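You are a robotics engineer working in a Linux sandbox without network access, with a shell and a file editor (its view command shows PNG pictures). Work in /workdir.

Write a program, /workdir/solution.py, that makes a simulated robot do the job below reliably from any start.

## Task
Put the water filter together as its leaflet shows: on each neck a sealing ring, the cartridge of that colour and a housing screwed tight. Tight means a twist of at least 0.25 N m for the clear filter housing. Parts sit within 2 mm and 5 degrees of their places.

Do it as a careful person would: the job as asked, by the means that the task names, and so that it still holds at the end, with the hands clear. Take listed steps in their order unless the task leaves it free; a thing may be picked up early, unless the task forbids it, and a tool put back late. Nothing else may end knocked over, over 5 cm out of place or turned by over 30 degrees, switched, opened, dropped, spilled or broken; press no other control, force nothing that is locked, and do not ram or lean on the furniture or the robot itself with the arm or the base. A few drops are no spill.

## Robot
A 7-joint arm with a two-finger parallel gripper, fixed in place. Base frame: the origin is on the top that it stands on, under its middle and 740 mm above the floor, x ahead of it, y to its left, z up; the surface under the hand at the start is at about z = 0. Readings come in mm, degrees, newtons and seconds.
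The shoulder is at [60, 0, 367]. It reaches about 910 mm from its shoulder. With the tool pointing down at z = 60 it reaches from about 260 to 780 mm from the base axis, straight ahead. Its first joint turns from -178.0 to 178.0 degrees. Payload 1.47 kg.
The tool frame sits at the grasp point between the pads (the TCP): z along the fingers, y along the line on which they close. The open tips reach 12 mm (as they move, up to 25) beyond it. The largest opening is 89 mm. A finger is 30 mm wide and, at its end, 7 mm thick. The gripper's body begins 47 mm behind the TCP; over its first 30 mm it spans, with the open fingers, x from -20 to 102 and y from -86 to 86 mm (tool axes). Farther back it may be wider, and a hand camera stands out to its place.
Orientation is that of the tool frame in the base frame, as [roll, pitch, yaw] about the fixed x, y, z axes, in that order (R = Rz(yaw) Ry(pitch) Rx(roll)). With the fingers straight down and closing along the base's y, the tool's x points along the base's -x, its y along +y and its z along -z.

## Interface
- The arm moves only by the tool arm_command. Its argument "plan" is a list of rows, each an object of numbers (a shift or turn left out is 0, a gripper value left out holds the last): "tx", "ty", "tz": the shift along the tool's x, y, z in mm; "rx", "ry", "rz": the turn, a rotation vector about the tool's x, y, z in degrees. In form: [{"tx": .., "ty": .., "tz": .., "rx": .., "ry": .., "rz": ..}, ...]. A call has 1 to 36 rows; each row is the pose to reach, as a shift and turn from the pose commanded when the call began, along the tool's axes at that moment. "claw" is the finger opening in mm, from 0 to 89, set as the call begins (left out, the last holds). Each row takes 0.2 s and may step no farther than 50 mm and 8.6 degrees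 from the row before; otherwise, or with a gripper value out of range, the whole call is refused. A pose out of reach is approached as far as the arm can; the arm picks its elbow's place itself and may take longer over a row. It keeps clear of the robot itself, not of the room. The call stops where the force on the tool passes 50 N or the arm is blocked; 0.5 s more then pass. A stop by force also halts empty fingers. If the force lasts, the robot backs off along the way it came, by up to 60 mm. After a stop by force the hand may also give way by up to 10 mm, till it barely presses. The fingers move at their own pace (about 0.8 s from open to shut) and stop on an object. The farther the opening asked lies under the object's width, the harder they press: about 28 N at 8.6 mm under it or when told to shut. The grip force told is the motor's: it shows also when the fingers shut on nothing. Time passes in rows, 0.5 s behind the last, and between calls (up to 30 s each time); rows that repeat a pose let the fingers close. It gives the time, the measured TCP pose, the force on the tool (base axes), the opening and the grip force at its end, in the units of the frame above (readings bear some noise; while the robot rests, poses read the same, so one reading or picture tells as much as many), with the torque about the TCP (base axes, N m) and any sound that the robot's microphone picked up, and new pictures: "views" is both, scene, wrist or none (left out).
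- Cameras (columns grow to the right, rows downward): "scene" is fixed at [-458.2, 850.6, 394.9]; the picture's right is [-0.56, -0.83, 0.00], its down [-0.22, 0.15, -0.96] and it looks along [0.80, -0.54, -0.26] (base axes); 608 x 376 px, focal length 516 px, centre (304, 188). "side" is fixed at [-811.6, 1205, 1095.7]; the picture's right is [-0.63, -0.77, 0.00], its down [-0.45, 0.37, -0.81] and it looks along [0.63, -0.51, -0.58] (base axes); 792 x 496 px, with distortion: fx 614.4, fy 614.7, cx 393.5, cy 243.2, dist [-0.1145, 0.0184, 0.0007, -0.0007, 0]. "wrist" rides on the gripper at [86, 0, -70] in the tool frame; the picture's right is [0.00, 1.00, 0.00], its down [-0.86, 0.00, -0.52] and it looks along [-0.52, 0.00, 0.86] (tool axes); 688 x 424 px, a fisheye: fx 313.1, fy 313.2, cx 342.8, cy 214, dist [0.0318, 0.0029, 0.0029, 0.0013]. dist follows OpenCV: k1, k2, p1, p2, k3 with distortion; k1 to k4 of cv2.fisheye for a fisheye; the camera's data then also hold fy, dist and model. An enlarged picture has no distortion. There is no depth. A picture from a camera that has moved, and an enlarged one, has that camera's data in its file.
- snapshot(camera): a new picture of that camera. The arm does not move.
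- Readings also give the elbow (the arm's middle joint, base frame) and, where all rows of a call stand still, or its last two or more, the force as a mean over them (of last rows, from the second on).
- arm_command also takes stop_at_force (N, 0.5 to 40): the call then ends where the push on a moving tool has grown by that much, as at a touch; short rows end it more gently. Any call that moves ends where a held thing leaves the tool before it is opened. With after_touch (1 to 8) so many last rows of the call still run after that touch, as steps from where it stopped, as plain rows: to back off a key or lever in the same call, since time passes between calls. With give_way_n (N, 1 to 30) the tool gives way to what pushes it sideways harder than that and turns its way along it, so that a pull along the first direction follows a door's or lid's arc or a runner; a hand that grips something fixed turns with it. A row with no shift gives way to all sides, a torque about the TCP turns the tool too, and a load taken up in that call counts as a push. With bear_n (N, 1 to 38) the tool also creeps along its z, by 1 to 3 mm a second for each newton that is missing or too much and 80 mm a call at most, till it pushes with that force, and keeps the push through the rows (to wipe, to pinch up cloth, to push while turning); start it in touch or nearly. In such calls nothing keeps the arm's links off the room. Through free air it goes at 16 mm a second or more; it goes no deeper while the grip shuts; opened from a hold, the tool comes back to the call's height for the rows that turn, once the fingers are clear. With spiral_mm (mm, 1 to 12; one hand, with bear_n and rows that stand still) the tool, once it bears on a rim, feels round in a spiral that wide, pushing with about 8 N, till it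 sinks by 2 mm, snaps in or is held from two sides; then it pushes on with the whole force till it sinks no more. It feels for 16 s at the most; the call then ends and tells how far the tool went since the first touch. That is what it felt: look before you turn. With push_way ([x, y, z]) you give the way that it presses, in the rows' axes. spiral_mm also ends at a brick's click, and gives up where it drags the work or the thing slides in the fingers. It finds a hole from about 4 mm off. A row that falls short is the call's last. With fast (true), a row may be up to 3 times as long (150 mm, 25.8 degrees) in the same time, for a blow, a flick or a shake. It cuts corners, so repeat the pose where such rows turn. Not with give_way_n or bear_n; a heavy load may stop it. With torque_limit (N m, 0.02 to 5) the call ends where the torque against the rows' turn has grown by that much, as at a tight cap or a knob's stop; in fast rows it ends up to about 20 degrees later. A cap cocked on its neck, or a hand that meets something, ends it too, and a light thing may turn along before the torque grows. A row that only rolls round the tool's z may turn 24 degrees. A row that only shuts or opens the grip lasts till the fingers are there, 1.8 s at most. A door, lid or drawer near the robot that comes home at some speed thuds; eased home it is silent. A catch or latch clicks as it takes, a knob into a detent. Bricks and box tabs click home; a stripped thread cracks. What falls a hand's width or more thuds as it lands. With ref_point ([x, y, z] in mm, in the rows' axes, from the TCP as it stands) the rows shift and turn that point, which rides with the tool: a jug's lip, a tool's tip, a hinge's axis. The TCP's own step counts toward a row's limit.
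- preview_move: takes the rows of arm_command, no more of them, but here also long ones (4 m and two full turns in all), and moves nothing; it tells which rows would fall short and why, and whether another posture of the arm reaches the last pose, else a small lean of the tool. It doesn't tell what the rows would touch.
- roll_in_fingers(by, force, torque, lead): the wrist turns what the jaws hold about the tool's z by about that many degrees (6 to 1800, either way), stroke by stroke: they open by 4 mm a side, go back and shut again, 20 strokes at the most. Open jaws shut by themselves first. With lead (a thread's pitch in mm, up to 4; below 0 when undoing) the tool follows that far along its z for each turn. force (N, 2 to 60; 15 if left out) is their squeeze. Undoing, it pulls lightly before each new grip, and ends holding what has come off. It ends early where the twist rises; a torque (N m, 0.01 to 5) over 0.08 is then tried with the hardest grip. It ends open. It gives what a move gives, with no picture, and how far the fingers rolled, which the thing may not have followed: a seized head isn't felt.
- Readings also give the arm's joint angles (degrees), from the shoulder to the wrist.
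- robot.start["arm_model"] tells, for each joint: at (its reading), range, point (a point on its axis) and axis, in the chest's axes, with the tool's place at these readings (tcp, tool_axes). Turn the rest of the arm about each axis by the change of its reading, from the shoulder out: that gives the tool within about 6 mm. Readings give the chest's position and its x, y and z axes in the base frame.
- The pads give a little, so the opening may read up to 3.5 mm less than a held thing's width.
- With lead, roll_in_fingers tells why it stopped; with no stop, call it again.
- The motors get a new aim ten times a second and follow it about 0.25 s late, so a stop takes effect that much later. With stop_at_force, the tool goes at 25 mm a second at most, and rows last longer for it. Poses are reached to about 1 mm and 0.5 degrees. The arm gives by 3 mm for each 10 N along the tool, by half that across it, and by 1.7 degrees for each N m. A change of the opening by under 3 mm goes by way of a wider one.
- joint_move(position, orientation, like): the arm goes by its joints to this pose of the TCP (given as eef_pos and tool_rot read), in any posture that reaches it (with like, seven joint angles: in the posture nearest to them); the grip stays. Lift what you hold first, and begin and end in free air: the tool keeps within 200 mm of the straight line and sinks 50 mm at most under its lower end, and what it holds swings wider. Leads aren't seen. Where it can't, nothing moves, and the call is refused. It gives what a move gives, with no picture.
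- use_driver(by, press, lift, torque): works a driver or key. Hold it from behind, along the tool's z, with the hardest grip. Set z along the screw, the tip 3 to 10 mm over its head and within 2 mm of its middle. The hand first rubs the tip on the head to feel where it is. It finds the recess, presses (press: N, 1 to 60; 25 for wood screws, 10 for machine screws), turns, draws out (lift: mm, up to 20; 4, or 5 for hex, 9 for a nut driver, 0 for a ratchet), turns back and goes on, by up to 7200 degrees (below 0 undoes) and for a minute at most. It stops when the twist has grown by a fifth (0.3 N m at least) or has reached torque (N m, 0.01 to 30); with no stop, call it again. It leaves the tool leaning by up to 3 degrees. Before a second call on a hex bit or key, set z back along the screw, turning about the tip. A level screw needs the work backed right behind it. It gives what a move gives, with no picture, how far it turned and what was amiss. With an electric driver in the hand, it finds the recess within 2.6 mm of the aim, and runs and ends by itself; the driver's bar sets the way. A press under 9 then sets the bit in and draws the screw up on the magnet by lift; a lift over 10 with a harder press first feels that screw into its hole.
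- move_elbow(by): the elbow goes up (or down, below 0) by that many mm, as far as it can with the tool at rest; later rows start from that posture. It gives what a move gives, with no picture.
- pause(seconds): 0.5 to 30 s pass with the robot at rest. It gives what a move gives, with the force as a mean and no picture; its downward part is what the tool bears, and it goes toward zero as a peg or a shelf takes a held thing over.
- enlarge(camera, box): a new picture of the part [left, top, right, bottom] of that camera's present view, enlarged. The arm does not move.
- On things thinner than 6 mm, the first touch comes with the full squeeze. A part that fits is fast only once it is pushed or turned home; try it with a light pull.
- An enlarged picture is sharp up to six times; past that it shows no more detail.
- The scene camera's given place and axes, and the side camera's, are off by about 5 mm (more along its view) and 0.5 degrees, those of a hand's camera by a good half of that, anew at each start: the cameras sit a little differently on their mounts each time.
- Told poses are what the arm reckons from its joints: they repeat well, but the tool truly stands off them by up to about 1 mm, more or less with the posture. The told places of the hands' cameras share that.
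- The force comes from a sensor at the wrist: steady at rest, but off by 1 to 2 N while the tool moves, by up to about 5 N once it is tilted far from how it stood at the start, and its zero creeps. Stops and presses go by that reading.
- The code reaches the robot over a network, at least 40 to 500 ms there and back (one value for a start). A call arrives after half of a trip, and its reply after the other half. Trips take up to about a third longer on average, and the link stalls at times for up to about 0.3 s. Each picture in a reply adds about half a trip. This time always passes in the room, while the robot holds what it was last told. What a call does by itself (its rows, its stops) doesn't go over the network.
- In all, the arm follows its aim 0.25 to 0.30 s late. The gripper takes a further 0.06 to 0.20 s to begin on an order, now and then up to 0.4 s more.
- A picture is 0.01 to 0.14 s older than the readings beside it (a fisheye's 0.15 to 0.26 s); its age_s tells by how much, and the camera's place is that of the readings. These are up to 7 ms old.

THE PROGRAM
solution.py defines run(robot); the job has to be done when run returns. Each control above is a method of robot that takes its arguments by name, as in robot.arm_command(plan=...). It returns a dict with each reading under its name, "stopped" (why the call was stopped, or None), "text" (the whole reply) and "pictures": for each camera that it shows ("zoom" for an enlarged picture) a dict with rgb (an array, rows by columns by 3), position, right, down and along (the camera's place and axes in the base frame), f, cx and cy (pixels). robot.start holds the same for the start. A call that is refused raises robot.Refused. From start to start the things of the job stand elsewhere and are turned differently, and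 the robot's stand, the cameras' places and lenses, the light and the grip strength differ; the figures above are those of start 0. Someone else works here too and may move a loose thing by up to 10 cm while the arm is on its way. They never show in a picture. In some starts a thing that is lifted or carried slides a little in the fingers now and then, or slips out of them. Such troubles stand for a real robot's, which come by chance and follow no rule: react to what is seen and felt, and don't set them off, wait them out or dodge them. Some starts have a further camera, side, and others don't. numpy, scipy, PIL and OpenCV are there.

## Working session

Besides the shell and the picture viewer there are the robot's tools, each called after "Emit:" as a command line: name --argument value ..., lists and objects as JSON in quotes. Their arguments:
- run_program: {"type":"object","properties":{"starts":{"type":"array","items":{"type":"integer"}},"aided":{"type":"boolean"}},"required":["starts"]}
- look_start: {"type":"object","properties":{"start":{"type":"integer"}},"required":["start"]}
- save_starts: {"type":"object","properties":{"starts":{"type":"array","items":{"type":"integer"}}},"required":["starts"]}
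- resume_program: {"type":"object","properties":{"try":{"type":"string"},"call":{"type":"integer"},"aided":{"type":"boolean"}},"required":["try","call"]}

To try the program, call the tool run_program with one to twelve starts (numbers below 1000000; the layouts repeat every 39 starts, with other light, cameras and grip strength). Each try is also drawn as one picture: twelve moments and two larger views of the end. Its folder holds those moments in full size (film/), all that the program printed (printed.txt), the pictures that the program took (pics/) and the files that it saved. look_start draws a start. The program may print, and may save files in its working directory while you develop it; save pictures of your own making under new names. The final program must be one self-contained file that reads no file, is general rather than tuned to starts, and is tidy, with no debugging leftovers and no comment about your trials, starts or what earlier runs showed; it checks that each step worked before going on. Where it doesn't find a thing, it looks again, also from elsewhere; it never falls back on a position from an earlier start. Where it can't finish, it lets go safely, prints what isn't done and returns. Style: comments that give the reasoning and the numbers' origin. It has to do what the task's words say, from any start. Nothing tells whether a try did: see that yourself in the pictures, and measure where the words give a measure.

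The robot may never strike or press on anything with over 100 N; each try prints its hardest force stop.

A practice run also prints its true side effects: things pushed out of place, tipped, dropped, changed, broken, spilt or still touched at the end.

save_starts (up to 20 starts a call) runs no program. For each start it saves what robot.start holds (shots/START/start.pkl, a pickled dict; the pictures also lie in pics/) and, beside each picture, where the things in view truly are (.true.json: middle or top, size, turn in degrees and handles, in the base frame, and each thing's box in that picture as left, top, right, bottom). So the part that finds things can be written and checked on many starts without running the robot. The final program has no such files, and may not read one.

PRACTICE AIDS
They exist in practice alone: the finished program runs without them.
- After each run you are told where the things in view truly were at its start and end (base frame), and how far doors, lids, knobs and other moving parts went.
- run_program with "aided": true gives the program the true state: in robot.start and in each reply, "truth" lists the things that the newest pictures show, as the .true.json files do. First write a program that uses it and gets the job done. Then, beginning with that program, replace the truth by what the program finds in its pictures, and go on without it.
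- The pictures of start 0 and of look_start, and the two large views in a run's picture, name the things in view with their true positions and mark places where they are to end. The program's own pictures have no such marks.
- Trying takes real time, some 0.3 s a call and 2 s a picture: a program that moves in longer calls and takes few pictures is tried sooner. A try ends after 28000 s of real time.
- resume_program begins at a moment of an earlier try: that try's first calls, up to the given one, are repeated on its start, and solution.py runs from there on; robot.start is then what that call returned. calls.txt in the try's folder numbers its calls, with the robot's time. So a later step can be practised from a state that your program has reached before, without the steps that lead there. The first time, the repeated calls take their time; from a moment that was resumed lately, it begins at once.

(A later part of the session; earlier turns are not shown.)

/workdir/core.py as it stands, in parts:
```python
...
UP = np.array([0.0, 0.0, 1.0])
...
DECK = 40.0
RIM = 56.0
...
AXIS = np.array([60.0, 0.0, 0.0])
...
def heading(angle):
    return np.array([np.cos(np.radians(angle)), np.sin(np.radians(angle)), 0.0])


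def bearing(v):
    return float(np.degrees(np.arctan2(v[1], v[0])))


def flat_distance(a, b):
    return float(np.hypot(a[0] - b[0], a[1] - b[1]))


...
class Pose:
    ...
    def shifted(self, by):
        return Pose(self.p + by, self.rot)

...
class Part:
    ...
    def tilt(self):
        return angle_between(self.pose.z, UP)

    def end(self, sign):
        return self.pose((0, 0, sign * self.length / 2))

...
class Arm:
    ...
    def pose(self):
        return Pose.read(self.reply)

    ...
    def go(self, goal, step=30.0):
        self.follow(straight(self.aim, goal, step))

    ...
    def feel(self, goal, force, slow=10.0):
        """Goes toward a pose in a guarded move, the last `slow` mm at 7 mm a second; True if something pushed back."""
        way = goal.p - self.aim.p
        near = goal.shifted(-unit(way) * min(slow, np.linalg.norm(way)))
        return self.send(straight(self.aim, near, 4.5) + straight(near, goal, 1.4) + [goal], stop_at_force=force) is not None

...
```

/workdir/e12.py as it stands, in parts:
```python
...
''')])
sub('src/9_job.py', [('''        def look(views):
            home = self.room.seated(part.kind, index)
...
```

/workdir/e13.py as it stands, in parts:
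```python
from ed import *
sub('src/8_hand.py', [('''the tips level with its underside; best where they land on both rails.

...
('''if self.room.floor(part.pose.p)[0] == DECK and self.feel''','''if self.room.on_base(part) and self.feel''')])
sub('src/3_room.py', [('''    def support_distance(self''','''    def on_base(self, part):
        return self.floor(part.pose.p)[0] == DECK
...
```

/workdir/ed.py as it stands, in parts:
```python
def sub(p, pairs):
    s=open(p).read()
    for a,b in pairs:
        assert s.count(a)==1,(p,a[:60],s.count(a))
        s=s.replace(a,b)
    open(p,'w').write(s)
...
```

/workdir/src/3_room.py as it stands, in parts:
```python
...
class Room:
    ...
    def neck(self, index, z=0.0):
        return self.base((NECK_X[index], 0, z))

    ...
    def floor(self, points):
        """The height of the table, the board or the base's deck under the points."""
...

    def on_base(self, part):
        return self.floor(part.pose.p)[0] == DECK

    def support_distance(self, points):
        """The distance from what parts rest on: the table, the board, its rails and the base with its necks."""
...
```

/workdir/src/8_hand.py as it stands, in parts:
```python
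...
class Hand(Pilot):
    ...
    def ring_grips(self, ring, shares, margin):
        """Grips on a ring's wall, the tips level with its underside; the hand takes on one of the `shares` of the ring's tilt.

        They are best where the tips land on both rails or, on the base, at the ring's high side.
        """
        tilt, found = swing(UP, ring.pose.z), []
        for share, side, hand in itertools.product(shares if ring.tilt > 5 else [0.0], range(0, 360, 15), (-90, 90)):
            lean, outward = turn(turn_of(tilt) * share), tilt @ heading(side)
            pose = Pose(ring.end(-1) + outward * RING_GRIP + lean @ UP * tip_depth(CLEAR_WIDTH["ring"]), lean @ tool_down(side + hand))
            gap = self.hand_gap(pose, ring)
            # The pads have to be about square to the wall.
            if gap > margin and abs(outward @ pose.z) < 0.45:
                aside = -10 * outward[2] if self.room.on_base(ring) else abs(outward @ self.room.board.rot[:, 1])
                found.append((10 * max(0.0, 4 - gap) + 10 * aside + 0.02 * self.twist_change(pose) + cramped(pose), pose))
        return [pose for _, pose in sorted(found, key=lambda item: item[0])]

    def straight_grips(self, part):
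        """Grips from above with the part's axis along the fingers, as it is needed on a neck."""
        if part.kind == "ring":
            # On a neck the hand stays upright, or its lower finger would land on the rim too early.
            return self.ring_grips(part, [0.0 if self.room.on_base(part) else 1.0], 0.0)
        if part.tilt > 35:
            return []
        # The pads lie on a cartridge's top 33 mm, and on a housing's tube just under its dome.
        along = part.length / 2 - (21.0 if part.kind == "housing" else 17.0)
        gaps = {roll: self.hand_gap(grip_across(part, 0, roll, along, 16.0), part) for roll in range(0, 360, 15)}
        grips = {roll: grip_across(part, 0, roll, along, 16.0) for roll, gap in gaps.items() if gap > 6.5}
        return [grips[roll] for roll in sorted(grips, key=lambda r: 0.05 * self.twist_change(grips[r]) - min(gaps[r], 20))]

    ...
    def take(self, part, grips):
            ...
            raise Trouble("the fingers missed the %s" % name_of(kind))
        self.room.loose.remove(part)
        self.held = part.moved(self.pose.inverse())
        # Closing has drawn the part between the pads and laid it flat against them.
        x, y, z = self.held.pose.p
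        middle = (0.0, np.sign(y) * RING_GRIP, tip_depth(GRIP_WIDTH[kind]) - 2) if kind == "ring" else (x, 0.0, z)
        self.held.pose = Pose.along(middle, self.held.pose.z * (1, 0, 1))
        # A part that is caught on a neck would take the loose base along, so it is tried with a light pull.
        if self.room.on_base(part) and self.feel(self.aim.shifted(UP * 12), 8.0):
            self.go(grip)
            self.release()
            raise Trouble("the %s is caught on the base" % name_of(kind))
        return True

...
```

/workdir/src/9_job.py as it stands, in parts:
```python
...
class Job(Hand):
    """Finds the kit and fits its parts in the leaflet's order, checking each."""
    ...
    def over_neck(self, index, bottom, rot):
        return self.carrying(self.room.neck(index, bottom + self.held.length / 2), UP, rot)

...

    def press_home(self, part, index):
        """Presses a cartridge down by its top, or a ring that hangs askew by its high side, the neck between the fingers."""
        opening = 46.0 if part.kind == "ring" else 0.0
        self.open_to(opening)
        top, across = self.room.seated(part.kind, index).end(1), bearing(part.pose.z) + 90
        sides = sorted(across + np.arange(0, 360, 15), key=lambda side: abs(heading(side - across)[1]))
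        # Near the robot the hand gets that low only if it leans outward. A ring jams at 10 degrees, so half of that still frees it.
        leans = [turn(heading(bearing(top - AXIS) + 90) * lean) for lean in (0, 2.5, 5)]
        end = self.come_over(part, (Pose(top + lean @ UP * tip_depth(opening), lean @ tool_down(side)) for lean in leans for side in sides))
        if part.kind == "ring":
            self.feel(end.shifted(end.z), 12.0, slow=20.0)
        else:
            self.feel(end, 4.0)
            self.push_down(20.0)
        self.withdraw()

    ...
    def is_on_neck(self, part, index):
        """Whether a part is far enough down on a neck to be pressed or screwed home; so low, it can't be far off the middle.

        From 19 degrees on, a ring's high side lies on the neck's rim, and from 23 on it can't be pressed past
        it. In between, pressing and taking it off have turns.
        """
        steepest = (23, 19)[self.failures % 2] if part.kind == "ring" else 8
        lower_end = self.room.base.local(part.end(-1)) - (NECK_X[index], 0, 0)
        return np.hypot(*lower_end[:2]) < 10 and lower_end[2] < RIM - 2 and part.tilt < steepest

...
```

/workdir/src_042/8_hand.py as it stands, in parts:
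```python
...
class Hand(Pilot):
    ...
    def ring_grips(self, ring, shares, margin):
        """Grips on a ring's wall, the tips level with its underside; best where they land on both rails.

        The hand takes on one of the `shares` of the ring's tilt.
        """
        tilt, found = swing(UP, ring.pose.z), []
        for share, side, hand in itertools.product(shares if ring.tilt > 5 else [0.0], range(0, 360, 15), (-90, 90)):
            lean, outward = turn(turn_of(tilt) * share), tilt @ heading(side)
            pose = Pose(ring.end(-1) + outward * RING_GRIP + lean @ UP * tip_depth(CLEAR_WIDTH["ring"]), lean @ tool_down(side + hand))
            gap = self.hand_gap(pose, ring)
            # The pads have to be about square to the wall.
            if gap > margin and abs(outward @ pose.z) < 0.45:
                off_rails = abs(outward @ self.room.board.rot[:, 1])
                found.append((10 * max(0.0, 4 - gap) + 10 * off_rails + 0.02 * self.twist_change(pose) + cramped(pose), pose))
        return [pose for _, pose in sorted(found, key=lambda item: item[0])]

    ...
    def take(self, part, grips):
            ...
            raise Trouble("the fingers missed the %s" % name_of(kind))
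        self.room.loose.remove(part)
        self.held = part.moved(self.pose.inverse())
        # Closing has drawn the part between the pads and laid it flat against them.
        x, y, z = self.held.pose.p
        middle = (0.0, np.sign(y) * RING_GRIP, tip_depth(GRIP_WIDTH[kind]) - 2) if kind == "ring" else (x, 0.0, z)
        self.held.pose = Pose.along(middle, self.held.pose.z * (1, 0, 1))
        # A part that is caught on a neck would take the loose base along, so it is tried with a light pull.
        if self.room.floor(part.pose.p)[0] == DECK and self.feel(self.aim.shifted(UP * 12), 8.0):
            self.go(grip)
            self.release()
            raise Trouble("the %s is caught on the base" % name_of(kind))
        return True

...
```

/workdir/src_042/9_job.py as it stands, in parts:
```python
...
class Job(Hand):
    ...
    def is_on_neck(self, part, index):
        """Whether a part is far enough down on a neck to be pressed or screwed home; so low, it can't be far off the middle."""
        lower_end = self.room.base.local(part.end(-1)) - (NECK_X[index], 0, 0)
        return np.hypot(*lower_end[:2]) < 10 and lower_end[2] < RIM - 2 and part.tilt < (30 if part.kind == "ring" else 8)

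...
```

Emit:
run_program --starts '[159,3,192]'

```text
start 159: the program ran to its end; ended at 657 s after 424 calls; force stops 0; side effects: none; picture: runs/046_start159/film.png
truly, at the start (base frame, mm): red sealing ring middle [530.0, -184.0, 22.0], turned 0.0 degrees; white filter cartridge middle [143.0, -382.0, 52.0], turned -98.0 degrees; red sealing ring middle [530.0, -279.0, 22.0], turned 0.0 degrees; black filter cartridge middle [212.0, -411.0, 52.0], turned -119.0 degrees; red sealing ring middle [530.0, -374.0, 22.0], turned 0.0 degrees; orange filter cartridge middle [59.0, -340.0, 52.0], turned -178.0 degrees; clear filter housing middle [619.0, -100.0, 51.0], turned 138.0 degrees; clear filter housing middle [604.0, -456.0, 51.0], turned -176.0 degrees; clear filter housing middle [434.0, -347.0, 63.0], turned 176.0 degrees; filter base middle [300.0, -213.0, 79.0], turned -180.0 degrees; green parts board middle [315.0, -279.0, 10.0], turned -180.0 degrees; red napkin middle [830.0, -262.0, 15.0], its own corners [[868.0, -311.0, 1.0], [816.0, -365.0, 1.0], [731.0, -214.0, 6.0], [932.0, -180.0, 1.0]], 35% lying open
truly, at the end (base frame, mm): red sealing ring middle [414.0, -219.0, 42.0], turned -66.0 degrees; white filter cartridge middle [143.0, -382.0, 52.0], turned -98.0 degrees; red sealing ring middle [330.0, -219.0, 42.0], turned 179.0 degrees; black filter cartridge middle [212.0, -411.0, 52.0], turned -119.0 degrees; red sealing ring middle [245.0, -220.0, 42.0], turned -117.0 degrees; orange filter cartridge middle [59.0, -340.0, 52.0], turned -178.0 degrees; clear filter housing middle [619.0, -100.0, 51.0], turned 138.0 degrees; clear filter housing middle [604.0, -456.0, 51.0], turned -176.0 degrees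; clear filter housing middle [434.0, -347.0, 63.0], turned 176.0 degrees; filter base middle [300.0, -213.0, 79.0], turned 180.0 degrees; green parts board middle [315.0, -279.0, 10.0], turned 180.0 degrees; filter leaflet middle [326.0, -557.0, 133.0], turned -177.0 degrees
Looking again, because the ring does not sit home
Looking again, because the ring has shifted in the fingers
Traceback (most recent call last):
  File "solution.py", line 2270, in run
    job.assemble(); job.finish()
    ~~~~~~~~~~~~^^
  File "solution.py", line 2150, in assemble
    self.fit(*self.next_step())
    ~~~~~~~~^^^^^^^^^^^^^^^^^^^
  File "solution.py", line 2284, in _fit
    if kind != 'ring': raise KeyError('enough')
                       ^^^^^^^^^^^^^^^^^^^^^^^^
KeyError: 'enough'

start 3: the program ran to its end; ended at 590 s after 375 calls; force stops 0; side effects: none; picture: runs/046_start3/film.png
truly, at the start (base frame, mm): red sealing ring middle [530.0, -184.0, 22.0], turned 0.0 degrees; white filter cartridge middle [143.0, -382.0, 52.0], turned -98.0 degrees; red sealing ring middle [530.0, -279.0, 22.0], turned 0.0 degrees; black filter cartridge middle [212.0, -411.0, 52.0], turned -119.0 degrees; red sealing ring middle [530.0, -374.0, 22.0], turned 0.0 degrees; orange filter cartridge middle [59.0, -340.0, 52.0], turned -178.0 degrees; clear filter housing middle [619.0, -100.0, 51.0], turned 138.0 degrees; clear filter housing middle [604.0, -456.0, 51.0], turned -176.0 degrees; clear filter housing middle [434.0, -347.0, 63.0], turned 176.0 degrees; filter base middle [300.0, -213.0, 79.0], turned -180.0 degrees; green parts board middle [315.0, -279.0, 10.0], turned -180.0 degrees; filter leaflet middle [326.0, -557.0, 133.0], turned -177.0 degrees
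truly, at the end (base frame, mm): red sealing ring middle [414.0, -217.0, 52.0], turned 24.0 degrees; white filter cartridge middle [143.0, -382.0, 52.0], turned -98.0 degrees; red sealing ring middle [327.0, -219.0, 53.0], turned 137.0 degrees; black filter cartridge middle [212.0, -411.0, 52.0], turned -118.0 degrees; red sealing ring middle [530.0, -374.0, 22.0], turned 0.0 degrees; orange filter cartridge middle [59.0, -340.0, 52.0], turned -178.0 degrees; clear filter housing middle [619.0, -100.0, 51.0], turned 138.0 degrees; clear filter housing middle [604.0, -456.0, 51.0], turned -176.0 degrees; clear filter housing middle [434.0, -347.0, 63.0], turned 176.0 degrees; filter base middle [300.0, -212.0, 79.0], turned -180.0 degrees; green parts board middle [315.0, -279.0, 10.0], turned -180.0 degrees; filter leaflet middle [326.0, -557.0, 133.0], turned -177.0 degrees
Looking again, because the ring is caught on the base
Looking again, because the ring is caught on the base
Looking again, because the ring slipped out of the fingers
Looking again, because the ring slipped out of the fingers
Not done: the ring of neck 1 from the inlet
Not done: the cartridge of neck 1 from the inlet
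Not done: the housing of neck 1 from the inlet
Not done: the ring of neck 2 from the inlet
Not done: the cartridge of neck 2 from the inlet
Not done: the housing of neck 2 from the inlet
Not done: the ring of neck 3 from the inlet
Not done: the cartridge of neck 3 from the inlet
Not done: the housing of neck 3 from the inlet

start 192: the program ran to its end; ended at 373 s after 257 calls; force stops 0; side effects: none; picture: runs/046_start192/film.png
truly, at the start (base frame, mm): red sealing ring middle [184.0, 330.0, 22.0], turned 90.0 degrees; white filter cartridge middle [390.0, -43.0, 52.0], turned 109.0 degrees; red sealing ring middle [279.0, 330.0, 22.0], turned 90.0 degrees; black filter cartridge middle [321.0, -61.0, 52.0], turned 118.0 degrees; red sealing ring middle [374.0, 330.0, 22.0], turned 90.0 degrees; orange filter cartridge middle [360.0, -252.0, 52.0], turned 108.0 degrees; clear filter housing middle [45.0, 435.0, 25.0], turned 94.0 degrees; clear filter housing middle [396.0, 244.0, 63.0], turned 63.0 degrees; clear filter housing middle [222.0, 419.0, 63.0], turned -86.0 degrees; red napkin middle [262.0, 630.0, 15.0], its own corners [[311.0, 668.0, 1.0], [365.0, 616.0, 1.0], [214.0, 531.0, 6.0], [180.0, 732.0, 1.0]], 35% lying open; filter base middle [213.0, 100.0, 79.0], turned -90.0 degrees
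truly, at the end (base frame, mm): red sealing ring middle [219.0, 216.0, 42.0], turned 135.0 degrees; white filter cartridge middle [390.0, -43.0, 52.0], turned 109.0 degrees; red sealing ring middle [219.0, 130.0, 42.0], turned -121.0 degrees; black filter cartridge middle [321.0, -61.0, 52.0], turned 118.0 degrees; red sealing ring middle [218.0, 45.0, 42.0], turned 27.0 degrees; orange filter cartridge middle [360.0, -252.0, 52.0], turned 108.0 degrees; clear filter housing middle [45.0, 435.0, 25.0], turned 94.0 degrees; clear filter housing middle [396.0, 244.0, 63.0], turned 63.0 degrees; clear filter housing middle [222.0, 419.0, 63.0], turned -86.0 degrees; filter base middle [213.0, 100.0, 79.0], turned -90.0 degrees; green parts board middle [279.0, 115.0, 10.0], turned -90.0 degrees; filter leaflet middle [544.0, 115.0, 133.0], turned -90.0 degrees; tap body middle [149.0, 115.0, -290.0], turned -90.0 degrees
Traceback (most recent call last):
  File "solution.py", line 2270, in run
    job.assemble(); job.finish()
    ~~~~~~~~~~~~^^
  File "solution.py", line 2150, in assemble
    self.fit(*self.next_step())
    ~~~~~~~~^^^^^^^^^^^^^^^^^^^
  File "solution.py", line 2284, in _fit
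    if kind != 'ring': raise KeyError('enough')
                       ^^^^^^^^^^^^^^^^^^^^^^^^
KeyError: 'enough'
```

```bash
cd /workdir; for r in 159 3 192; do echo == $r; grep "measure_part (ring\|>press_home\|>take\|!\(take\|place\|press\|fit\)\|sits_home  ->\|>place\|>set_down\|STOP\|SOUND\|claw (0\|held ring" runs/046_start$r/log.txt | cut -c1-150 | awk '{ $2=""; $3=""; print }' | sed 's/ J \[.*//' | grep -v "!fit" | grep -v "ring@\[.* 2[12]\.[0-9 ]*\]/" ; done
```

```text
== 159
58   claw (0.00) -> None | P[ 508.6 -185.1 45.1]/y-90.2/l0 w11.2 F [1.4 0.1 2.3]
58   >place (0)
83   sits_home -> False
93   measure_part (ring@[ 414.8 -219. 51.9]/[ 8. 19. 54.], 0.89)
93   >press_home (ring@[ 414.8 -219. 51.9]/[ 8. 19. 54.], 0)
109   sits_home -> False
115   measure_part (ring@[ 414.8 -219. 51.6]/[ 8. 19. 53.], 0.88)
115   >press_home (ring@[ 414.8 -219. 51.6]/[ 8. 19. 53.], 0)
130   sits_home -> False
196   measure_part (ring@[ 414.8 -218.9 51.3]/[ -8. -19. -53.], 0.89)
196   >take (ring@[ 414.8 -218.9 51.3]/[ 8. 19. 53.])
203   claw (0.00) -> None | P[ 410.5 -237.5 80.8]/y-14.8/l0 w11.2 F [0.7 2.3 0.3]
204   >place (0)
207   held ring@[ 0. -21.3 23. ]/[ 3. -0. -57.] => ring@[ -3.8 -20.8 43.1]/[ -9. -0. -57.]
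210   !place Trouble('the ring has shifted in the fingers')
210   >set_down ()
289   claw (0.00) -> None | P[ 508.6 -280.7 45.1]/y-90.3/l0 w11.2 F [ 0. -0.4 0. ]
289   >place (1)
292   held ring@[ 0. -21.3 23. ]/[ 0. 0. -57.] => ring@[ -0.8 -21.5 23.4]/[ 2. -0. -57.]
314   sits_home -> False
320   measure_part (ring@[ 329.1 -220.7 50.8]/[-14. -11. 54.], 0.86)
320   >press_home (ring@[ 329.1 -220.7 50.8]/[-14. -11. 54.], 1)
327   sits_home -> True
333   measure_part (ring@[434.7 -42.6 1.9]/[ 0. 0. 57.], 1.00)
333   >take (ring@[434.7 -42.6 1.9]/[ 0. 0. 57.])
341   claw (0.00) -> None | P[414.2 -42.8 25.3]/y90.1/l0 w11.2 F [-0.5 -0.2 0.3]
341   >place (0)
351   sits_home -> True
363   claw (0.00) -> None | P[ 550.3 -375.6 45. ]/y-90.0/l0 w11.2 F [-2.1 0.1 2.9]
363   >place (2)
399   sits_home -> False
405   measure_part (ring@[ 245. -219.2 51.6]/[15. 12. 54.], 0.93)
405   >press_home (ring@[ 245. -219.2 51.6]/[15. 12. 54.], 2)
418   sits_home -> True
== 3
52   claw (0.00) -> None | P[ 552.2 -184. 45.1]/y90.0/l0 w11.2 F [0.2 0. 0.4]
52   >place (0)
55   held ring@[ 0. -21.3 23. ]/[ 0. 0. -57.] => ring@[ 0.7 -20.9 23. ]/[ 3. 0. -57.]
73   sits_home -> False
79   measure_part (ring@[ 415.3 -217.9 51.3]/[-0. 21. 53.], 0.89)
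79   >press_home (ring@[ 415.3 -217.9 51.3]/[-0. 21. 53.], 0)
99   sits_home -> False
105   measure_part (ring@[ 415.4 -215.1 53. ]/[ 0. 25. 52.], 0.95)
105   >take (ring@[ 415.4 -215.1 53. ]/[ 0. 25. 52.])
112   claw (0.00) -> None | P[ 418.5 -235.8 87. ]/y-0.3/l1 w8.8 F [ 3.1 -1.4 2.4]
117   !take Trouble('the ring is caught on the base')
159   measure_part (ring@[ 415.3 -215.2 52.9]/[ 2. 23. 52.], 0.94)
159   >take (ring@[ 415.3 -215.2 52.9]/[ 2. 23. 52.])
166   claw (0.00) -> None | P[ 415.2 -235.8 83.7]/y0.0/l0 w11.2 F [ 1.1 -0.6 0.8]
171   !take Trouble('the ring is caught on the base')
254   claw (0.00) -> None | P[ 509.2 -279.1 45.3]/y-89.9/l0 w11.2 F [-0.1 0.1 0.3]
254   >place (1)
283   sits_home -> False
289   measure_part (ring@[ 328.5 -219. 51.9]/[-21. -4. 53.], 0.87)
289   >take (ring@[ 328.5 -219. 51.9]/[-21. -4. 53.])
295   claw (0.00) -> None | P[ 347.7 -213.6 82.4]/y-75.3/l0 w10.8 F [-0.8 0.4 0.7]
296   !take Trouble('the ring slipped out of the fingers')
362   measure_part (ring@[ 327.5 -219.9 52.9]/[ 18. 11. -53.], 0.96)
362   >take (ring@[ 327.5 -219.9 52.9]/[-18. -11. 53.])
369   claw (0.00) -> None | P[ 345.3 -209.9 82.5]/y-60.1/l0 w11.7 F [-0.2 0.1 0.1]
370   >set_down ()
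372   STOP stopped in row 4: the held thing left the tool; the commanded pose is now the measured one
== 192
48   claw (0.00) -> None | P[184.3 309.4 45.4]/y-180.0/l0 w10.7 F [-0.2 -0.4 0.2]
48   >place (0)
62   held ring@[ 0. 21.3 23. ]/[ 0. 0. -57.] => ring@[ 1.2 20.9 23.7]/[ 2. -0. -57.]
88   sits_home -> False
94   measure_part (ring@[218.8 214.3 51.2]/[-15. -15. 53.], 0.87)
94   >press_home (ring@[218.8 214.3 51.2]/[-15. -15. 53.], 0)
105   sits_home -> True
123   claw (0.00) -> None | P[280. 309.3 45.3]/y0.2/l0 w11.1 F [-0.1 -0.5 0. ]
123   >place (1)
135   held ring@[ 0. -21.3 23. ]/[ 0. 0. -57.] => ring@[ 0.2 -21.8 23.7]/[ 2. 0. -57.]
163   sits_home -> False
169   measure_part (ring@[219.9 129.2 51.7]/[ 7. -17. 54.], 0.86)
169   >press_home (ring@[219.9 129.2 51.7]/[ 7. -17. 54.], 1)
181   sits_home -> True
200   claw (0.00) -> None | P[373.5 351.5 45.5]/y180.0/l0 w11.1 F [-0.1 -0.4 0.6]
200   >place (2)
209   held ring@[ 0. -21.3 23. ]/[ 0. 0. -57.] => ring@[ 0. -21.6 24.3]/[ 2. 0. -57.]
233   sits_home -> False
239   measure_part (ring@[219.8 45.1 50.5]/[13. 7. 55.], 0.91)
239   >press_home (ring@[219.8 45.1 50.5]/[13. 7. 55.], 2)
251   sits_home -> True
```

```bash
cd /workdir && cat > e14.py <<'E'
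from ed import *
sub('src/8_hand.py', [('''the tips level with its underside; the hand takes on one of the `shares` of the ring's tilt.

        They are best where the tips land on both rails or, on the base, at the ring's high side.
''','''the tips level with its underside; best where they land on both rails.

        The hand takes on one of the `shares` of the ring's tilt.
'''),
('''                aside = -10 * outward[2] if self.room.on_base(ring) else abs(outward @ self.room.board.rot[:, 1])
                found.append((10 * max(0.0, 4 - gap) + 10 * aside + 0.02''','''                off_rails = abs(outward @ self.room.board.rot[:, 1])
                found.append((10 * max(0.0, 4 - gap) + 10 * off_rails + 0.02'''),
('''            # On a neck the hand stays upright, or its lower finger would land on the rim too early.
''',''),
('''[0.0 if self.room.on_base(part) else 1.0]''','''[1.0]'''),
('''if self.room.on_base(part) and self.feel''','''if self.room.floor(part.pose.p)[0] == DECK and self.feel''')])
sub('src/3_room.py', [('''    def on_base(self, part):
        return self.floor(part.pose.p)[0] == DECK

''','')])
sub('src/9_job.py', [('''        if part.kind == "ring":
            self.feel(end.shifted(end.z), 12.0, slow=20.0)
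''','''        if part.kind == "ring":
            if part.tilt > 17:
                self.wipe_off_rim(part, end.shifted(UP * (self.room.neck(index, RIM + 1) - top)[2]))
            self.feel(end.shifted(end.z), 12.0, slow=20.0)
'''),
('''    def press_home(self''','''    def wipe_off_rim(self, ring, end):
        """A steep ring lies on the rim with its high side. A finger presses it flat there and wipes it outward, so that it drops."""
        start = end.shifted(heading(bearing(ring.pose.z)) * 7)
        self.go(start.shifted(UP * 15))
        self.feel(start, 3.0)
        self.feel(end, 12.0)

    def press_home(self'''),
('''can't be far off the middle.

        From 19 degrees on, a ring's high side lies on the neck's rim, and from 23 on it can't be pressed past
        it. In between, pressing and taking it off have turns.
        """
        steepest = (23, 19)[self.failures % 2] if part.kind == "ring" else 8''','''can't be far off the middle."""'''),
('''part.tilt < steepest''','''part.tilt < (30 if part.kind == "ring" else 8)''')])
E
python3 e14.py; diff src_042/8_hand.py src/8_hand.py; diff src_042/3_room.py src/3_room.py; cat > x_off.py <<'E'
_lower0 = Job.lower; _DONE = set()
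def _lower(self, index, deepest, force):
    _lower0(self, index, deepest, force)
    if self.held.kind == 'ring' and index not in _DONE:
        _DONE.add(index); rot = self.aim.rot
        shift = heading(self.aim.yaw + (0, 130, 250)[index]) * (3.2, 5.0, 2.6 if flat_distance(self.room.neck(index), AXIS) < 170 else 4.0)[index]
        self.go(self.over_neck(index, RIM + 8, rot).shifted(shift)); self.feel(self.over_neck(index, deepest, rot).shifted(shift), force)
Job.lower = _lower
E
./build.sh dev_log.py x_off.py x_stop.py
```

```text
12,13c12,13
< # Of an outline that truly is where it is fitted, 0.8 and more lies on edges.
< GOOD_FIT = 0.6
---
> # Of an outline that truly is where it is fitted, 0.8 and more lies on edges, and 0.9 in a single picture from near by.
> GOOD_FIT, CLEAR_FIT = 0.6, 0.85
```

Emit:
run_program --starts '[159,18,192]'

```text
start 159: the program ran to its end; ended at 1150 s after 774 calls; force stops 0; side effects: none; picture: runs/047_start159/film.png
truly, at the start (base frame, mm): red sealing ring middle [530.0, -184.0, 22.0], turned 0.0 degrees; white filter cartridge middle [143.0, -382.0, 52.0], turned -98.0 degrees; red sealing ring middle [530.0, -279.0, 22.0], turned 0.0 degrees; black filter cartridge middle [212.0, -411.0, 52.0], turned -119.0 degrees; red sealing ring middle [530.0, -374.0, 22.0], turned 0.0 degrees; orange filter cartridge middle [59.0, -340.0, 52.0], turned -178.0 degrees; clear filter housing middle [619.0, -100.0, 51.0], turned 138.0 degrees; clear filter housing middle [604.0, -456.0, 51.0], turned -176.0 degrees; clear filter housing middle [434.0, -347.0, 63.0], turned 176.0 degrees; filter base middle [300.0, -213.0, 79.0], turned -180.0 degrees; green parts board middle [315.0, -279.0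, 10.0], turned -180.0 degrees; red napkin middle [830.0, -262.0, 15.0], its own corners [[868.0, -311.0, 1.0], [816.0, -365.0, 1.0], [731.0, -214.0, 6.0], [932.0, -180.0, 1.0]], 35% lying open
truly, at the end (base frame, mm): red sealing ring middle [415.0, -220.0, 42.0], turned 162.0 degrees; white filter cartridge middle [143.0, -382.0, 52.0], turned -98.0 degrees; red sealing ring middle [322.0, -227.0, 53.0], turned 176.0 degrees; black filter cartridge middle [212.0, -411.0, 52.0], turned -119.0 degrees; red sealing ring middle [245.0, -220.0, 42.0], turned -113.0 degrees; orange filter cartridge middle [59.0, -340.0, 52.0], turned -178.0 degrees; clear filter housing middle [619.0, -100.0, 51.0], turned 138.0 degrees; clear filter housing middle [604.0, -456.0, 51.0], turned -176.0 degrees; clear filter housing middle [434.0, -347.0, 63.0], turned 176.0 degrees; filter base middle [300.0, -213.0, 79.0], turned 180.0 degrees; green parts board middle [315.0, -279.0, 10.0], turned 180.0 degrees; filter leaflet middle [326.0, -557.0, 133.0], turned -177.0 degrees
Looking again, because the ring does not sit home
Looking again, because the fingers met something on the way to the ring
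Looking again, because the ring does not sit home
Looking again, because the fingers met something on the way to the ring
Looking again, because the fingers met something on the way to the ring
Looking again, because the fingers met something on the way to the ring
Looking again, because the fingers met something on the way to the ring
Not done: the cartridge of neck 1 from the inlet
Not done: the housing of neck 1 from the inlet
Not done: the ring of neck 2 from the inlet
Not done: the cartridge of neck 2 from the inlet
Not done: the housing of neck 2 from the inlet
Not done: the cartridge of neck 3 from the inlet
Not done: the housing of neck 3 from the inlet

start 18: the program ran to its end; ended at 1287 s after 821 calls; force stops 0; side effects: none; picture: runs/047_start18/film.png
truly, at the start (base frame, mm): red sealing ring middle [330.0, -184.0, 22.0], turned 0.0 degrees; white filter cartridge middle [25.0, -380.0, 52.0], turned 7.0 degrees; red sealing ring middle [330.0, -279.0, 22.0], turned 0.0 degrees; black filter cartridge middle [-243.0, -296.0, 52.0], turned 136.0 degrees; red sealing ring middle [330.0, -374.0, 22.0], turned 0.0 degrees; orange filter cartridge middle [-170.0, -228.0, 52.0], turned -95.0 degrees; clear filter housing middle [319.0, -86.0, 51.0], turned 73.0 degrees; clear filter housing middle [430.0, -279.0, 63.0], turned 0.0 degrees; clear filter housing middle [551.0, -481.0, 25.0], turned 51.0 degrees; red napkin middle [630.0, -262.0, 15.0], its own corners [[668.0, -311.0, 1.0], [616.0, -365.0, 1.0], [531.0, -214.0, 6.0], [732.0, -180.0, 1.0]], 35% lying open
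truly, at the end (base frame, mm): red sealing ring middle [215.0, -220.0, 42.0], turned -155.0 degrees; white filter cartridge middle [25.0, -380.0, 52.0], turned 7.0 degrees; red sealing ring middle [129.0, -230.0, 53.0], turned -152.0 degrees; black filter cartridge middle [-243.0, -296.0, 52.0], turned 136.0 degrees; red sealing ring middle [45.0, -219.0, 42.0], turned 165.0 degrees; orange filter cartridge middle [-170.0, -228.0, 52.0], turned -95.0 degrees; clear filter housing middle [319.0, -86.0, 51.0], turned 73.0 degrees; clear filter housing middle [430.0, -279.0, 63.0], turned 0.0 degrees; clear filter housing middle [551.0, -481.0, 25.0], turned 51.0 degrees; filter base middle [100.0, -213.0, 79.0], turned -180.0 degrees; green parts board middle [115.0, -279.0, 10.0], turned -180.0 degrees; filter leaflet middle [202.0, -553.0, 133.0], turned 180.0 degrees
Looking again, because the ring does not sit home
Looking again, because the ring does not sit home
Looking again, because the fingers met something on the way to the ring
Looking again, because the fingers met something on the way to the ring
Looking again, because the fingers met something on the way to the ring
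Looking again, because the fingers met something on the way to the ring
Looking again, because the fingers met something on the way to the ring
Not done: the cartridge of neck 1 from the inlet
Not done: the housing of neck 1 from the inlet
Not done: the ring of neck 2 from the inlet
Not done: the cartridge of neck 2 from the inlet
Not done: the housing of neck 2 from the inlet
Not done: the cartridge of neck 3 from the inlet
Not done: the housing of neck 3 from the inlet

start 192: the program ran to its end; ended at 377 s after 266 calls; force stops 0; side effects: none; picture: runs/047_start192/film.png
truly, at the start (base frame, mm): red sealing ring middle [184.0, 330.0, 22.0], turned 90.0 degrees; white filter cartridge middle [390.0, -43.0, 52.0], turned 109.0 degrees; red sealing ring middle [279.0, 330.0, 22.0], turned 90.0 degrees; black filter cartridge middle [321.0, -61.0, 52.0], turned 118.0 degrees; red sealing ring middle [374.0, 330.0, 22.0], turned 90.0 degrees; orange filter cartridge middle [360.0, -252.0, 52.0], turned 108.0 degrees; clear filter housing middle [45.0, 435.0, 25.0], turned 94.0 degrees; clear filter housing middle [396.0, 244.0, 63.0], turned 63.0 degrees; clear filter housing middle [222.0, 419.0, 63.0], turned -86.0 degrees; red napkin middle [262.0, 630.0, 15.0], its own corners [[311.0, 668.0, 1.0], [365.0, 616.0, 1.0], [214.0, 531.0, 6.0], [180.0, 732.0, 1.0]], 35% lying open; filter base middle [213.0, 100.0, 79.0], turned -90.0 degrees
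truly, at the end (base frame, mm): red sealing ring middle [219.0, 214.0, 42.0], turned -138.0 degrees; white filter cartridge middle [390.0, -43.0, 52.0], turned 109.0 degrees; red sealing ring middle [219.0, 130.0, 42.0], turned -120.0 degrees; black filter cartridge middle [321.0, -61.0, 52.0], turned 118.0 degrees; red sealing ring middle [218.0, 45.0, 42.0], turned 25.0 degrees; orange filter cartridge middle [360.0, -252.0, 52.0], turned 108.0 degrees; clear filter housing middle [45.0, 435.0, 25.0], turned 94.0 degrees; clear filter housing middle [396.0, 244.0, 63.0], turned 63.0 degrees; clear filter housing middle [222.0, 419.0, 63.0], turned -86.0 degrees; filter base middle [213.0, 100.0, 79.0], turned -90.0 degrees; green parts board middle [279.0, 115.0, 10.0], turned -90.0 degrees; filter leaflet middle [544.0, 115.0, 133.0], turned -90.0 degrees; tap body middle [149.0, 115.0, -290.0], turned -90.0 degrees
Traceback (most recent call last):
  File "solution.py", line 2270, in run
    job.assemble(); job.finish()
    ~~~~~~~~~~~~^^
  File "solution.py", line 2150, in assemble
    self.fit(*self.next_step())
    ~~~~~~~~^^^^^^^^^^^^^^^^^^^
  File "solution.py", line 2284, in _fit
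    if kind != 'ring': raise KeyError('enough')
                       ^^^^^^^^^^^^^^^^^^^^^^^^
KeyError: 'enough'
```

```bash
cd /workdir; cat > rl.sh <<'E'
grep "measure_part (ring\|>press_home\|!\(take\|place\|press\|fit\)\|sits_home  ->\|>place\|>set_down\|STOP\|SOUND\|claw (0\|feel" runs/$1/log.txt | awk '/>press_home/{p=1} /sits_home/{p=0} !/feel/||p' | cut -c1-150 | awk '{ $2=""; $3=""; print }' | sed 's/ J \[.*//; s/ w4[56].*//; s/\/y[-0-9.]*\/l[0-9]*//g' | grep -v "!fit\|claw\|>press" | grep -v "ring@\[.* 2[12]\.[0-9 ]*\]/"
E
for r in 159 18 192; do echo == $r; bash rl.sh 047_start$r; done
```

```text
== 159
59   >place (0)
80   sits_home -> False
90   measure_part (ring@[ 415.2 -218.4 51.9]/[ 9. 20. 53.], 0.90)
95   feel (P[ 417.5 -213.9 80.3]) -> True | P[ 417.3 -213.7 80.9]
96   feel (P[ 414.7 -220.3 80.3]) -> False | P[ 414.2 -220.2 81.1]
97   feel (P[ 414.7 -220.3 66.3]) -> False | P[ 414.8 -220.4 67.3]
100   sits_home -> True
113   >place (1)
134   sits_home -> False
140   measure_part (ring@[ 327.2 -222.3 53.1]/[-17. -17. 52.], 0.96)
145   feel (P[ 324.7 -224.8 80.3]) -> True | P[ 324.9 -224.5 83.3]
146   feel (P[ 329.7 -219.8 80.3]) -> False | P[ 329.4 -220.6 82. ]
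147   feel (P[ 329.7 -219.8 66.3]) -> True | P[ 330.5 -219.6 81.1]
159   sits_home -> False
165   measure_part (ring@[ 325.6 -223.8 53.1]/[-18. -17. 52.], 0.97)
169   feel (P[ 324.5 -224.6 80.3]) -> True | P[ 324.9 -224.6 83.3]
170   feel (P[ 329.6 -219.8 80.3]) -> False | P[ 329.1 -220.2 80.4]
171   feel (P[ 329.6 -219.8 66.3]) -> False | P[ 329.3 -220.4 69.1]
184   sits_home -> False
226   measure_part (ring@[ 324.5 -224.5 53.1]/[ 18. 17. -52.], 0.99)
231   feel (P[ 324.4 -224.7 80.3]) -> False | P[ 324.4 -224.8 80.6]
232   feel (P[ 329.6 -219.9 80.3]) -> False | P[ 329.2 -220.2 80.6]
233   feel (P[ 329.6 -219.9 66.3]) -> True | P[ 330.1 -221.4 70.5]
245   sits_home -> False
251   measure_part (ring@[ 321.9 -227.4 53.3]/[-17. -17. 52.], 1.00)
255   feel (P[ 324.7 -224.9 80.3]) -> False | P[ 324.8 -225.2 80.1]
256   feel (P[ 329.7 -220. 80.3]) -> False | P[ 329.6 -220.2 80.1]
257   feel (P[ 329.7 -220. 66.3]) -> False | P[ 329.6 -221.4 70. ] w47.2 F [-3.1 0.2 9.3]
270   sits_home -> False
276   measure_part (ring@[ 321.9 -227.7 53.2]/[-17. -18. 52.], 1.00)
282   !take Trouble('the fingers met something on the way to the ring')
356   >place (2)
386   sits_home -> False
392   measure_part (ring@[ 245.9 -219. 51.6]/[19. 9. 53.], 0.92)
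403   feel (P[ 251. -216.6 80.3]) -> True | P[ 250.4 -216.2 84. ]
404   feel (P[ 244.7 -219.7 80.3]) -> False | P[ 245.4 -220. 80.8]
405   feel (P[ 244.7 -219.7 66.3]) -> True | P[ 246.1 -220.5 78.9] w47.2 F [-0.7 0. 2.2]
423   sits_home -> False
429   measure_part (ring@[ 244.7 -218.8 51.4]/[ 7. 18. 54.], 0.90)
440   feel (P[ 247.1 -213.2 80.3]) -> True | P[ 247.2 -213.6 82.8]
441   feel (P[ 244.6 -219.8 80.3]) -> False | P[ 244.7 -219.6 80.2]
442   feel (P[ 244.6 -219.8 66.3]) -> True | P[ 245.1 -220.4 77.9]
459   sits_home -> False
534   measure_part (ring@[ 244.5 -219.5 49.6]/[ -7. -12. -56.], 0.88)
545   feel (P[ 244.6 -219.7 66.3]) -> False | P[ 244.1 -220.1 67.1]
548   sits_home -> True
560   measure_part (ring@[ 321.9 -227.8 53.1]/[ 17. 18. -52.], 1.00)
566   !take Trouble('the fingers met something on the way to the ring')
608   measure_part (ring@[ 321.9 -227.8 53.2]/[-17. -18. 52.], 1.00)
614   !take Trouble('the fingers met something on the way to the ring')
688   measure_part (ring@[ 321.8 -227.9 53.2]/[ 17. 17. -52.], 1.00)
694   !take Trouble('the fingers met something on the way to the ring')
760   measure_part (ring@[ 321.9 -227.8 53.3]/[ 17. 18. -52.], 1.00)
766   !take Trouble('the fingers met something on the way to the ring')
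== 18
59   >place (0)
99   sits_home -> False
105   measure_part (ring@[ 213.2 -218.9 53.4]/[-8. 8. 56.], 0.98)
114   feel (P[ 214.7 -220.9 66.3]) -> True | P[ 215.6 -222.1 78.1]
126   sits_home -> False
132   measure_part (ring@[ 214.7 -219.9 50.3]/[-2. 15. 55.], 0.85)
135   feel (P[ 214.7 -220.9 66.3]) -> False | P[ 214.6 -221.1 68.1] w47.6 F [-0.9 0. 10.7]
154   sits_home -> False
196   measure_part (ring@[ 214.8 -220. 50.2]/[-2. 17. 55.], 0.85)
206   feel (P[ 214. -213.8 80.3]) -> True | P[ 213.8 -213.6 83.9]
207   feel (P[ 214.7 -220.8 80.3]) -> False | P[ 214.6 -220.6 79.9]
208   feel (P[ 214.7 -220.8 66.3]) -> False | P[ 214.7 -221.1 67.3]
211   sits_home -> True
229   >place (1)
266   sits_home -> False
272   measure_part (ring@[ 129. -225.6 53. ]/[ 1. 24. -52.], 1.00)
283   feel (P[ 129.3 -227.3 80.3]) -> True | P[ 129. -227. 83.4]
284   feel (P[ 129.5 -220.3 80.3]) -> True | P[ 129.6 -220.8 81.7] w58.4 F [-0.3 0.6 -0.2]
285   feel (P[ 129.5 -220.3 66.3]) -> False | P[ 130.2 -221.4 68.7]
303   sits_home -> False
309   measure_part (ring@[ 129.1 -226.2 52.8]/[ -1. -24. 52.], 1.00)
319   feel (P[ 129.1 -227.2 80.3]) -> True | P[ 129.3 -226.8 83.5]
320   feel (P[ 129.5 -220.2 80.3]) -> False | P[ 130.4 -221.2 82. ]
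321   feel (P[ 129.5 -220.2 66.3]) -> True | P[ 130.3 -220.7 81.9]
339   sits_home -> False
381   measure_part (ring@[ 128.4 -228.2 53.2]/[ -3. -24. 52.], 1.00)
391   feel (P[ 128.8 -227.2 80.3]) -> False | P[ 128.8 -226.7 80. ]
392   feel (P[ 129.6 -220.2 80.3]) -> False | P[ 129.2 -219.7 79.9]
393   feel (P[ 129.6 -220.2 66.3]) -> False | P[ 129.5 -221.8 69.5] w48.0 F [-1.4 -0.1 10.4]
412   sits_home -> False
418   measure_part (ring@[ 128.7 -229.7 53.1]/[ -2. -24. 52.], 1.00)
429   feel (P[ 129. -227.2 80.3]) -> False | P[ 128.8 -227. 80.3]
430   feel (P[ 129.7 -220.2 80.3]) -> False | P[ 129.7 -220.7 80.1]
431   feel (P[ 129.7 -220.2 66.3]) -> True | P[ 129.8 -221. 70.2]
449   sits_home -> False
455   measure_part (ring@[ 128.5 -231.4 52.9]/[ -2. -24. 52.], 1.00)
461   !take Trouble('the fingers met something on the way to the ring')
548   >place (2)
581   sits_home -> False
587   measure_part (ring@[ 46. -221. 52.2]/[ 19. -12. 53.], 0.96)
598   feel (P[ 50.7 -223.5 80.3]) -> True | P[ 49.6 -223.4 81.5]
599   feel (P[ 44.7 -219.8 80.3]) -> False | P[ 44.8 -220.3 80.8]
600   feel (P[ 44.7 -219.8 66.3]) -> False | P[ 44.5 -220.1 67.3]
603   sits_home -> True
609   measure_part (ring@[ 129. -231.2 52.9]/[ -2. -24. 52.], 1.00)
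615   !take Trouble('the fingers met something on the way to the ring')
663   measure_part (ring@[ 128.7 -231.4 53. ]/[ 2. 24. -52.], 1.00)
669   !take Trouble('the fingers met something on the way to the ring')
735   measure_part (ring@[ 128.6 -231.4 53.1]/[ -2. -24. 52.], 1.00)
741   !take Trouble('the fingers met something on the way to the ring')
807   measure_part (ring@[ 128.7 -231.5 53. ]/[ -2. -24. 52.], 1.00)
813   !take Trouble('the fingers met something on the way to the ring')
== 192
48   >place (0)
80   sits_home -> False
86   measure_part (ring@[218.6 215.9 51.4]/[-15. 15. 53.], 0.93)
95   feel (P[215. 219.8 80.2]) -> False | P[214.3 219.5 79.6]
96   feel (P[219.9 214.8 80.2]) -> False | P[219.8 214.9 80.2]
97   feel (P[219.9 214.8 66.2]) -> False | P[219.8 214.4 67.4]
100   sits_home -> True
118   >place (1)
154   sits_home -> False
160   measure_part (ring@[220.2 126.9 52.5]/[ 5. -23. 52.], 0.89)
170   feel (P[220.6 123.6 80.1]) -> True | P[220.8 123.4 83.6]
171   feel (P[219. 130.4 80.1]) -> False | P[218.4 130.7 82. ] w47.7 F [-2.7 -2. 8.1]
172   feel (P[219. 130.4 66.1]) -> True | P[218.6 130.9 80.6]
175   sits_home -> False
181   measure_part (ring@[219.5 130.1 49.5]/[ -4. -10. 56.], 0.82)
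184   feel (P[219. 130.4 66.1]) -> False | P[219.6 130.7 67.6]
187   sits_home -> True
206   >place (2)
239   sits_home -> False
245   measure_part (ring@[221.2 45. 51.9]/[21. 6. 53.], 0.94)
255   feel (P[226.8 47.3 80.1]) -> True | P[226.9 47.4 80.9]
256   feel (P[220.1 45.3 80.1]) -> False | P[220.7 45.4 80.8]
257   feel (P[220. 45.3 66.1]) -> False | P[220.8 46.1 67.9]
260   sits_home -> True
```

```bash
cd /workdir && for r in 159 18; do grep -B2 "!take" runs/047_start$r/log.txt | grep "feel" | cut -c1-130; done; ls runs/047_start159/pics | grep zoom.png | awk -F_ '$1>330 && $1<360' | tr '\n' ' '; sed -n 1,40p src/2_arm.py; grep -n "enlarge" runs/047_start159/calls.txt | sed -n 28,36p | cut -c1-160
```

```text
 282   416  639   feel (P[ 329.  -220.9   82.2]/y-44.9/l25) -> True | P[ 328.  -222.2   86.3]/y-44.9/l25 w24.0 F [-0.3 -0.1 -0.4] 
 566   849 1273   feel (P[ 332.7 -225.2   81.8]/y-58.6/l25) -> True | P[ 331.2 -227.    87.3]/y-58.3/l25 w24.0 F [-0.8 -0.3  0.2] 
 614   918 1384   feel (P[ 336.  -235.3   79.4]/y-87.1/l25) -> True | P[ 334.1 -237.9   86.7]/y-87.1/l25 w23.6 F [-0.9 -0.5  0.6] 
 694  1028 1562   feel (P[ 324.7 -217.6   81.9]/y-31.3/l25) -> True | P[ 323.  -219.1   87.4]/y-31.6/l25 w24.4 F [-0.3 -0.6  0.3] 
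 766  1146 1741   feel (P[ 324.5 -217.5   82. ]/y148.7/l25) -> True | P[ 322.  -219.3   87.1]/y148.8/l25 w23.6 F [-0.3  0.1  0.7] 
 461   736 1089   feel (P[ 127.6 -221.1   81.9]/y179.7/l25) -> True | P[ 127.7 -223.4   86.5]/y179.8/l25 w23.2 F [0.1 0.6 1.1] J [
 615   972 1460   feel (P[ 127.6 -221.1   81.9]/y-0.4/l25) -> True | P[ 127.6 -223.5   87. ]/y-0.5/l25 w24.0 F [-0.1  0.4 -0.1] J 
 669  1053 1586   feel (P[ 133.5 -222.    81.7]/y-14.0/l25) -> True | P[ 133.5 -224.5   87.2]/y-14.0/l25 w23.6 F [0.1 0.1 0.1] J [
 741  1170 1756   feel (P[ 133.1 -221.6   81.9]/y166.0/l25) -> True | P[ 132.5 -224.    87.3]/y166.0/l25 w24.0 F [0.5 0.4 0.2] J [
 813  1282 1909   feel (P[ 122.4 -221.9   81.4]/y13.3/l25) -> True | P[ 122.3 -224.8   87.4]/y13.4/l25 w24.4 F [0.1 0.5 1. ] J [ -


# ---------------------------------------------------------------- the arm

# The wrist lies this far behind the TCP.
WRIST = 247.0


def tip_depth(opening):
    """How far the fingertips reach past the TCP: they swing on links 55 mm long."""
    return np.sqrt(55.0 ** 2 - (opening / 2 - 9.0) ** 2) - 29.9


def finger_balls(opening):
    """The fingers and their links as balls (x, y, z, radius) in the tool frame."""
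    tip, half = tip_depth(opening), opening / 2
    balls = [(x, half + 3.5, up, 3.5) for x in (-11.5, -4, 4, 11.5) for up in (3.5, 11, 19, 27, 35)]
    balls += [(x, half + 8, up, 4.5) for x in (-6, 6) for up in (11, 20, 29)]
    balls += [(x, half + out, up, 9) for x in (-7, 7) for out, up in ((11, 44), (19, 53), (26, 62))]
    # The outer link has a knee. It swings about a pin 35 mm off the middle and 91 mm behind the TCP.
    sin, cos = (half - 9.0) / 55, (tip + 29.9) / 55
    balls += [(x, 35 + out * cos + down * sin, tip + 91 + out * sin - down * cos, 9) for x in (-7, 7) for out, down in ((15, 50), (10, 28))]
    return np.array([(x, side * y, tip - up, r) for side in (-1, 1) for x, y, up, r in balls])


# The gripper's body, its cable box, the flange, and the camera on its strut.
PALM_BALLS = np.array(
    [(x, y, -57, 10) for x in (-12, 0, 12) for y in (-38, -19, 0, 19, 38)]
    + [(x, y, z, 22) for x in (-15, 15) for y in (-28, 0, 28) for z in (-80, -105, -130)]
    + [(-40, 0, z, 20) for z in (-98, -120)] + [(0, 0, -168, 52)]
    + [(91, 0, -79, 21), (70, 0, -98, 9), (55, 0, -110, 9)], float)


def hand_balls(opening):
    return np.vstack([finger_balls(opening), PALM_BALLS])


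def placed(balls, pose):
    return np.c_[pose(balls[:, :3]), balls[:, 3]]

159:159 228.1 s enlarge
162:162 232.4 s enlarge
165:165 236.5 s enlarge
175:175 253.6 s enlarge
178:178 258.2 s enlarge
181:181 262.8 s enlarge
184:184 267.7 s enlarge
214:214 302.6 s enlarge
217:217 307.2 s enlarge
```

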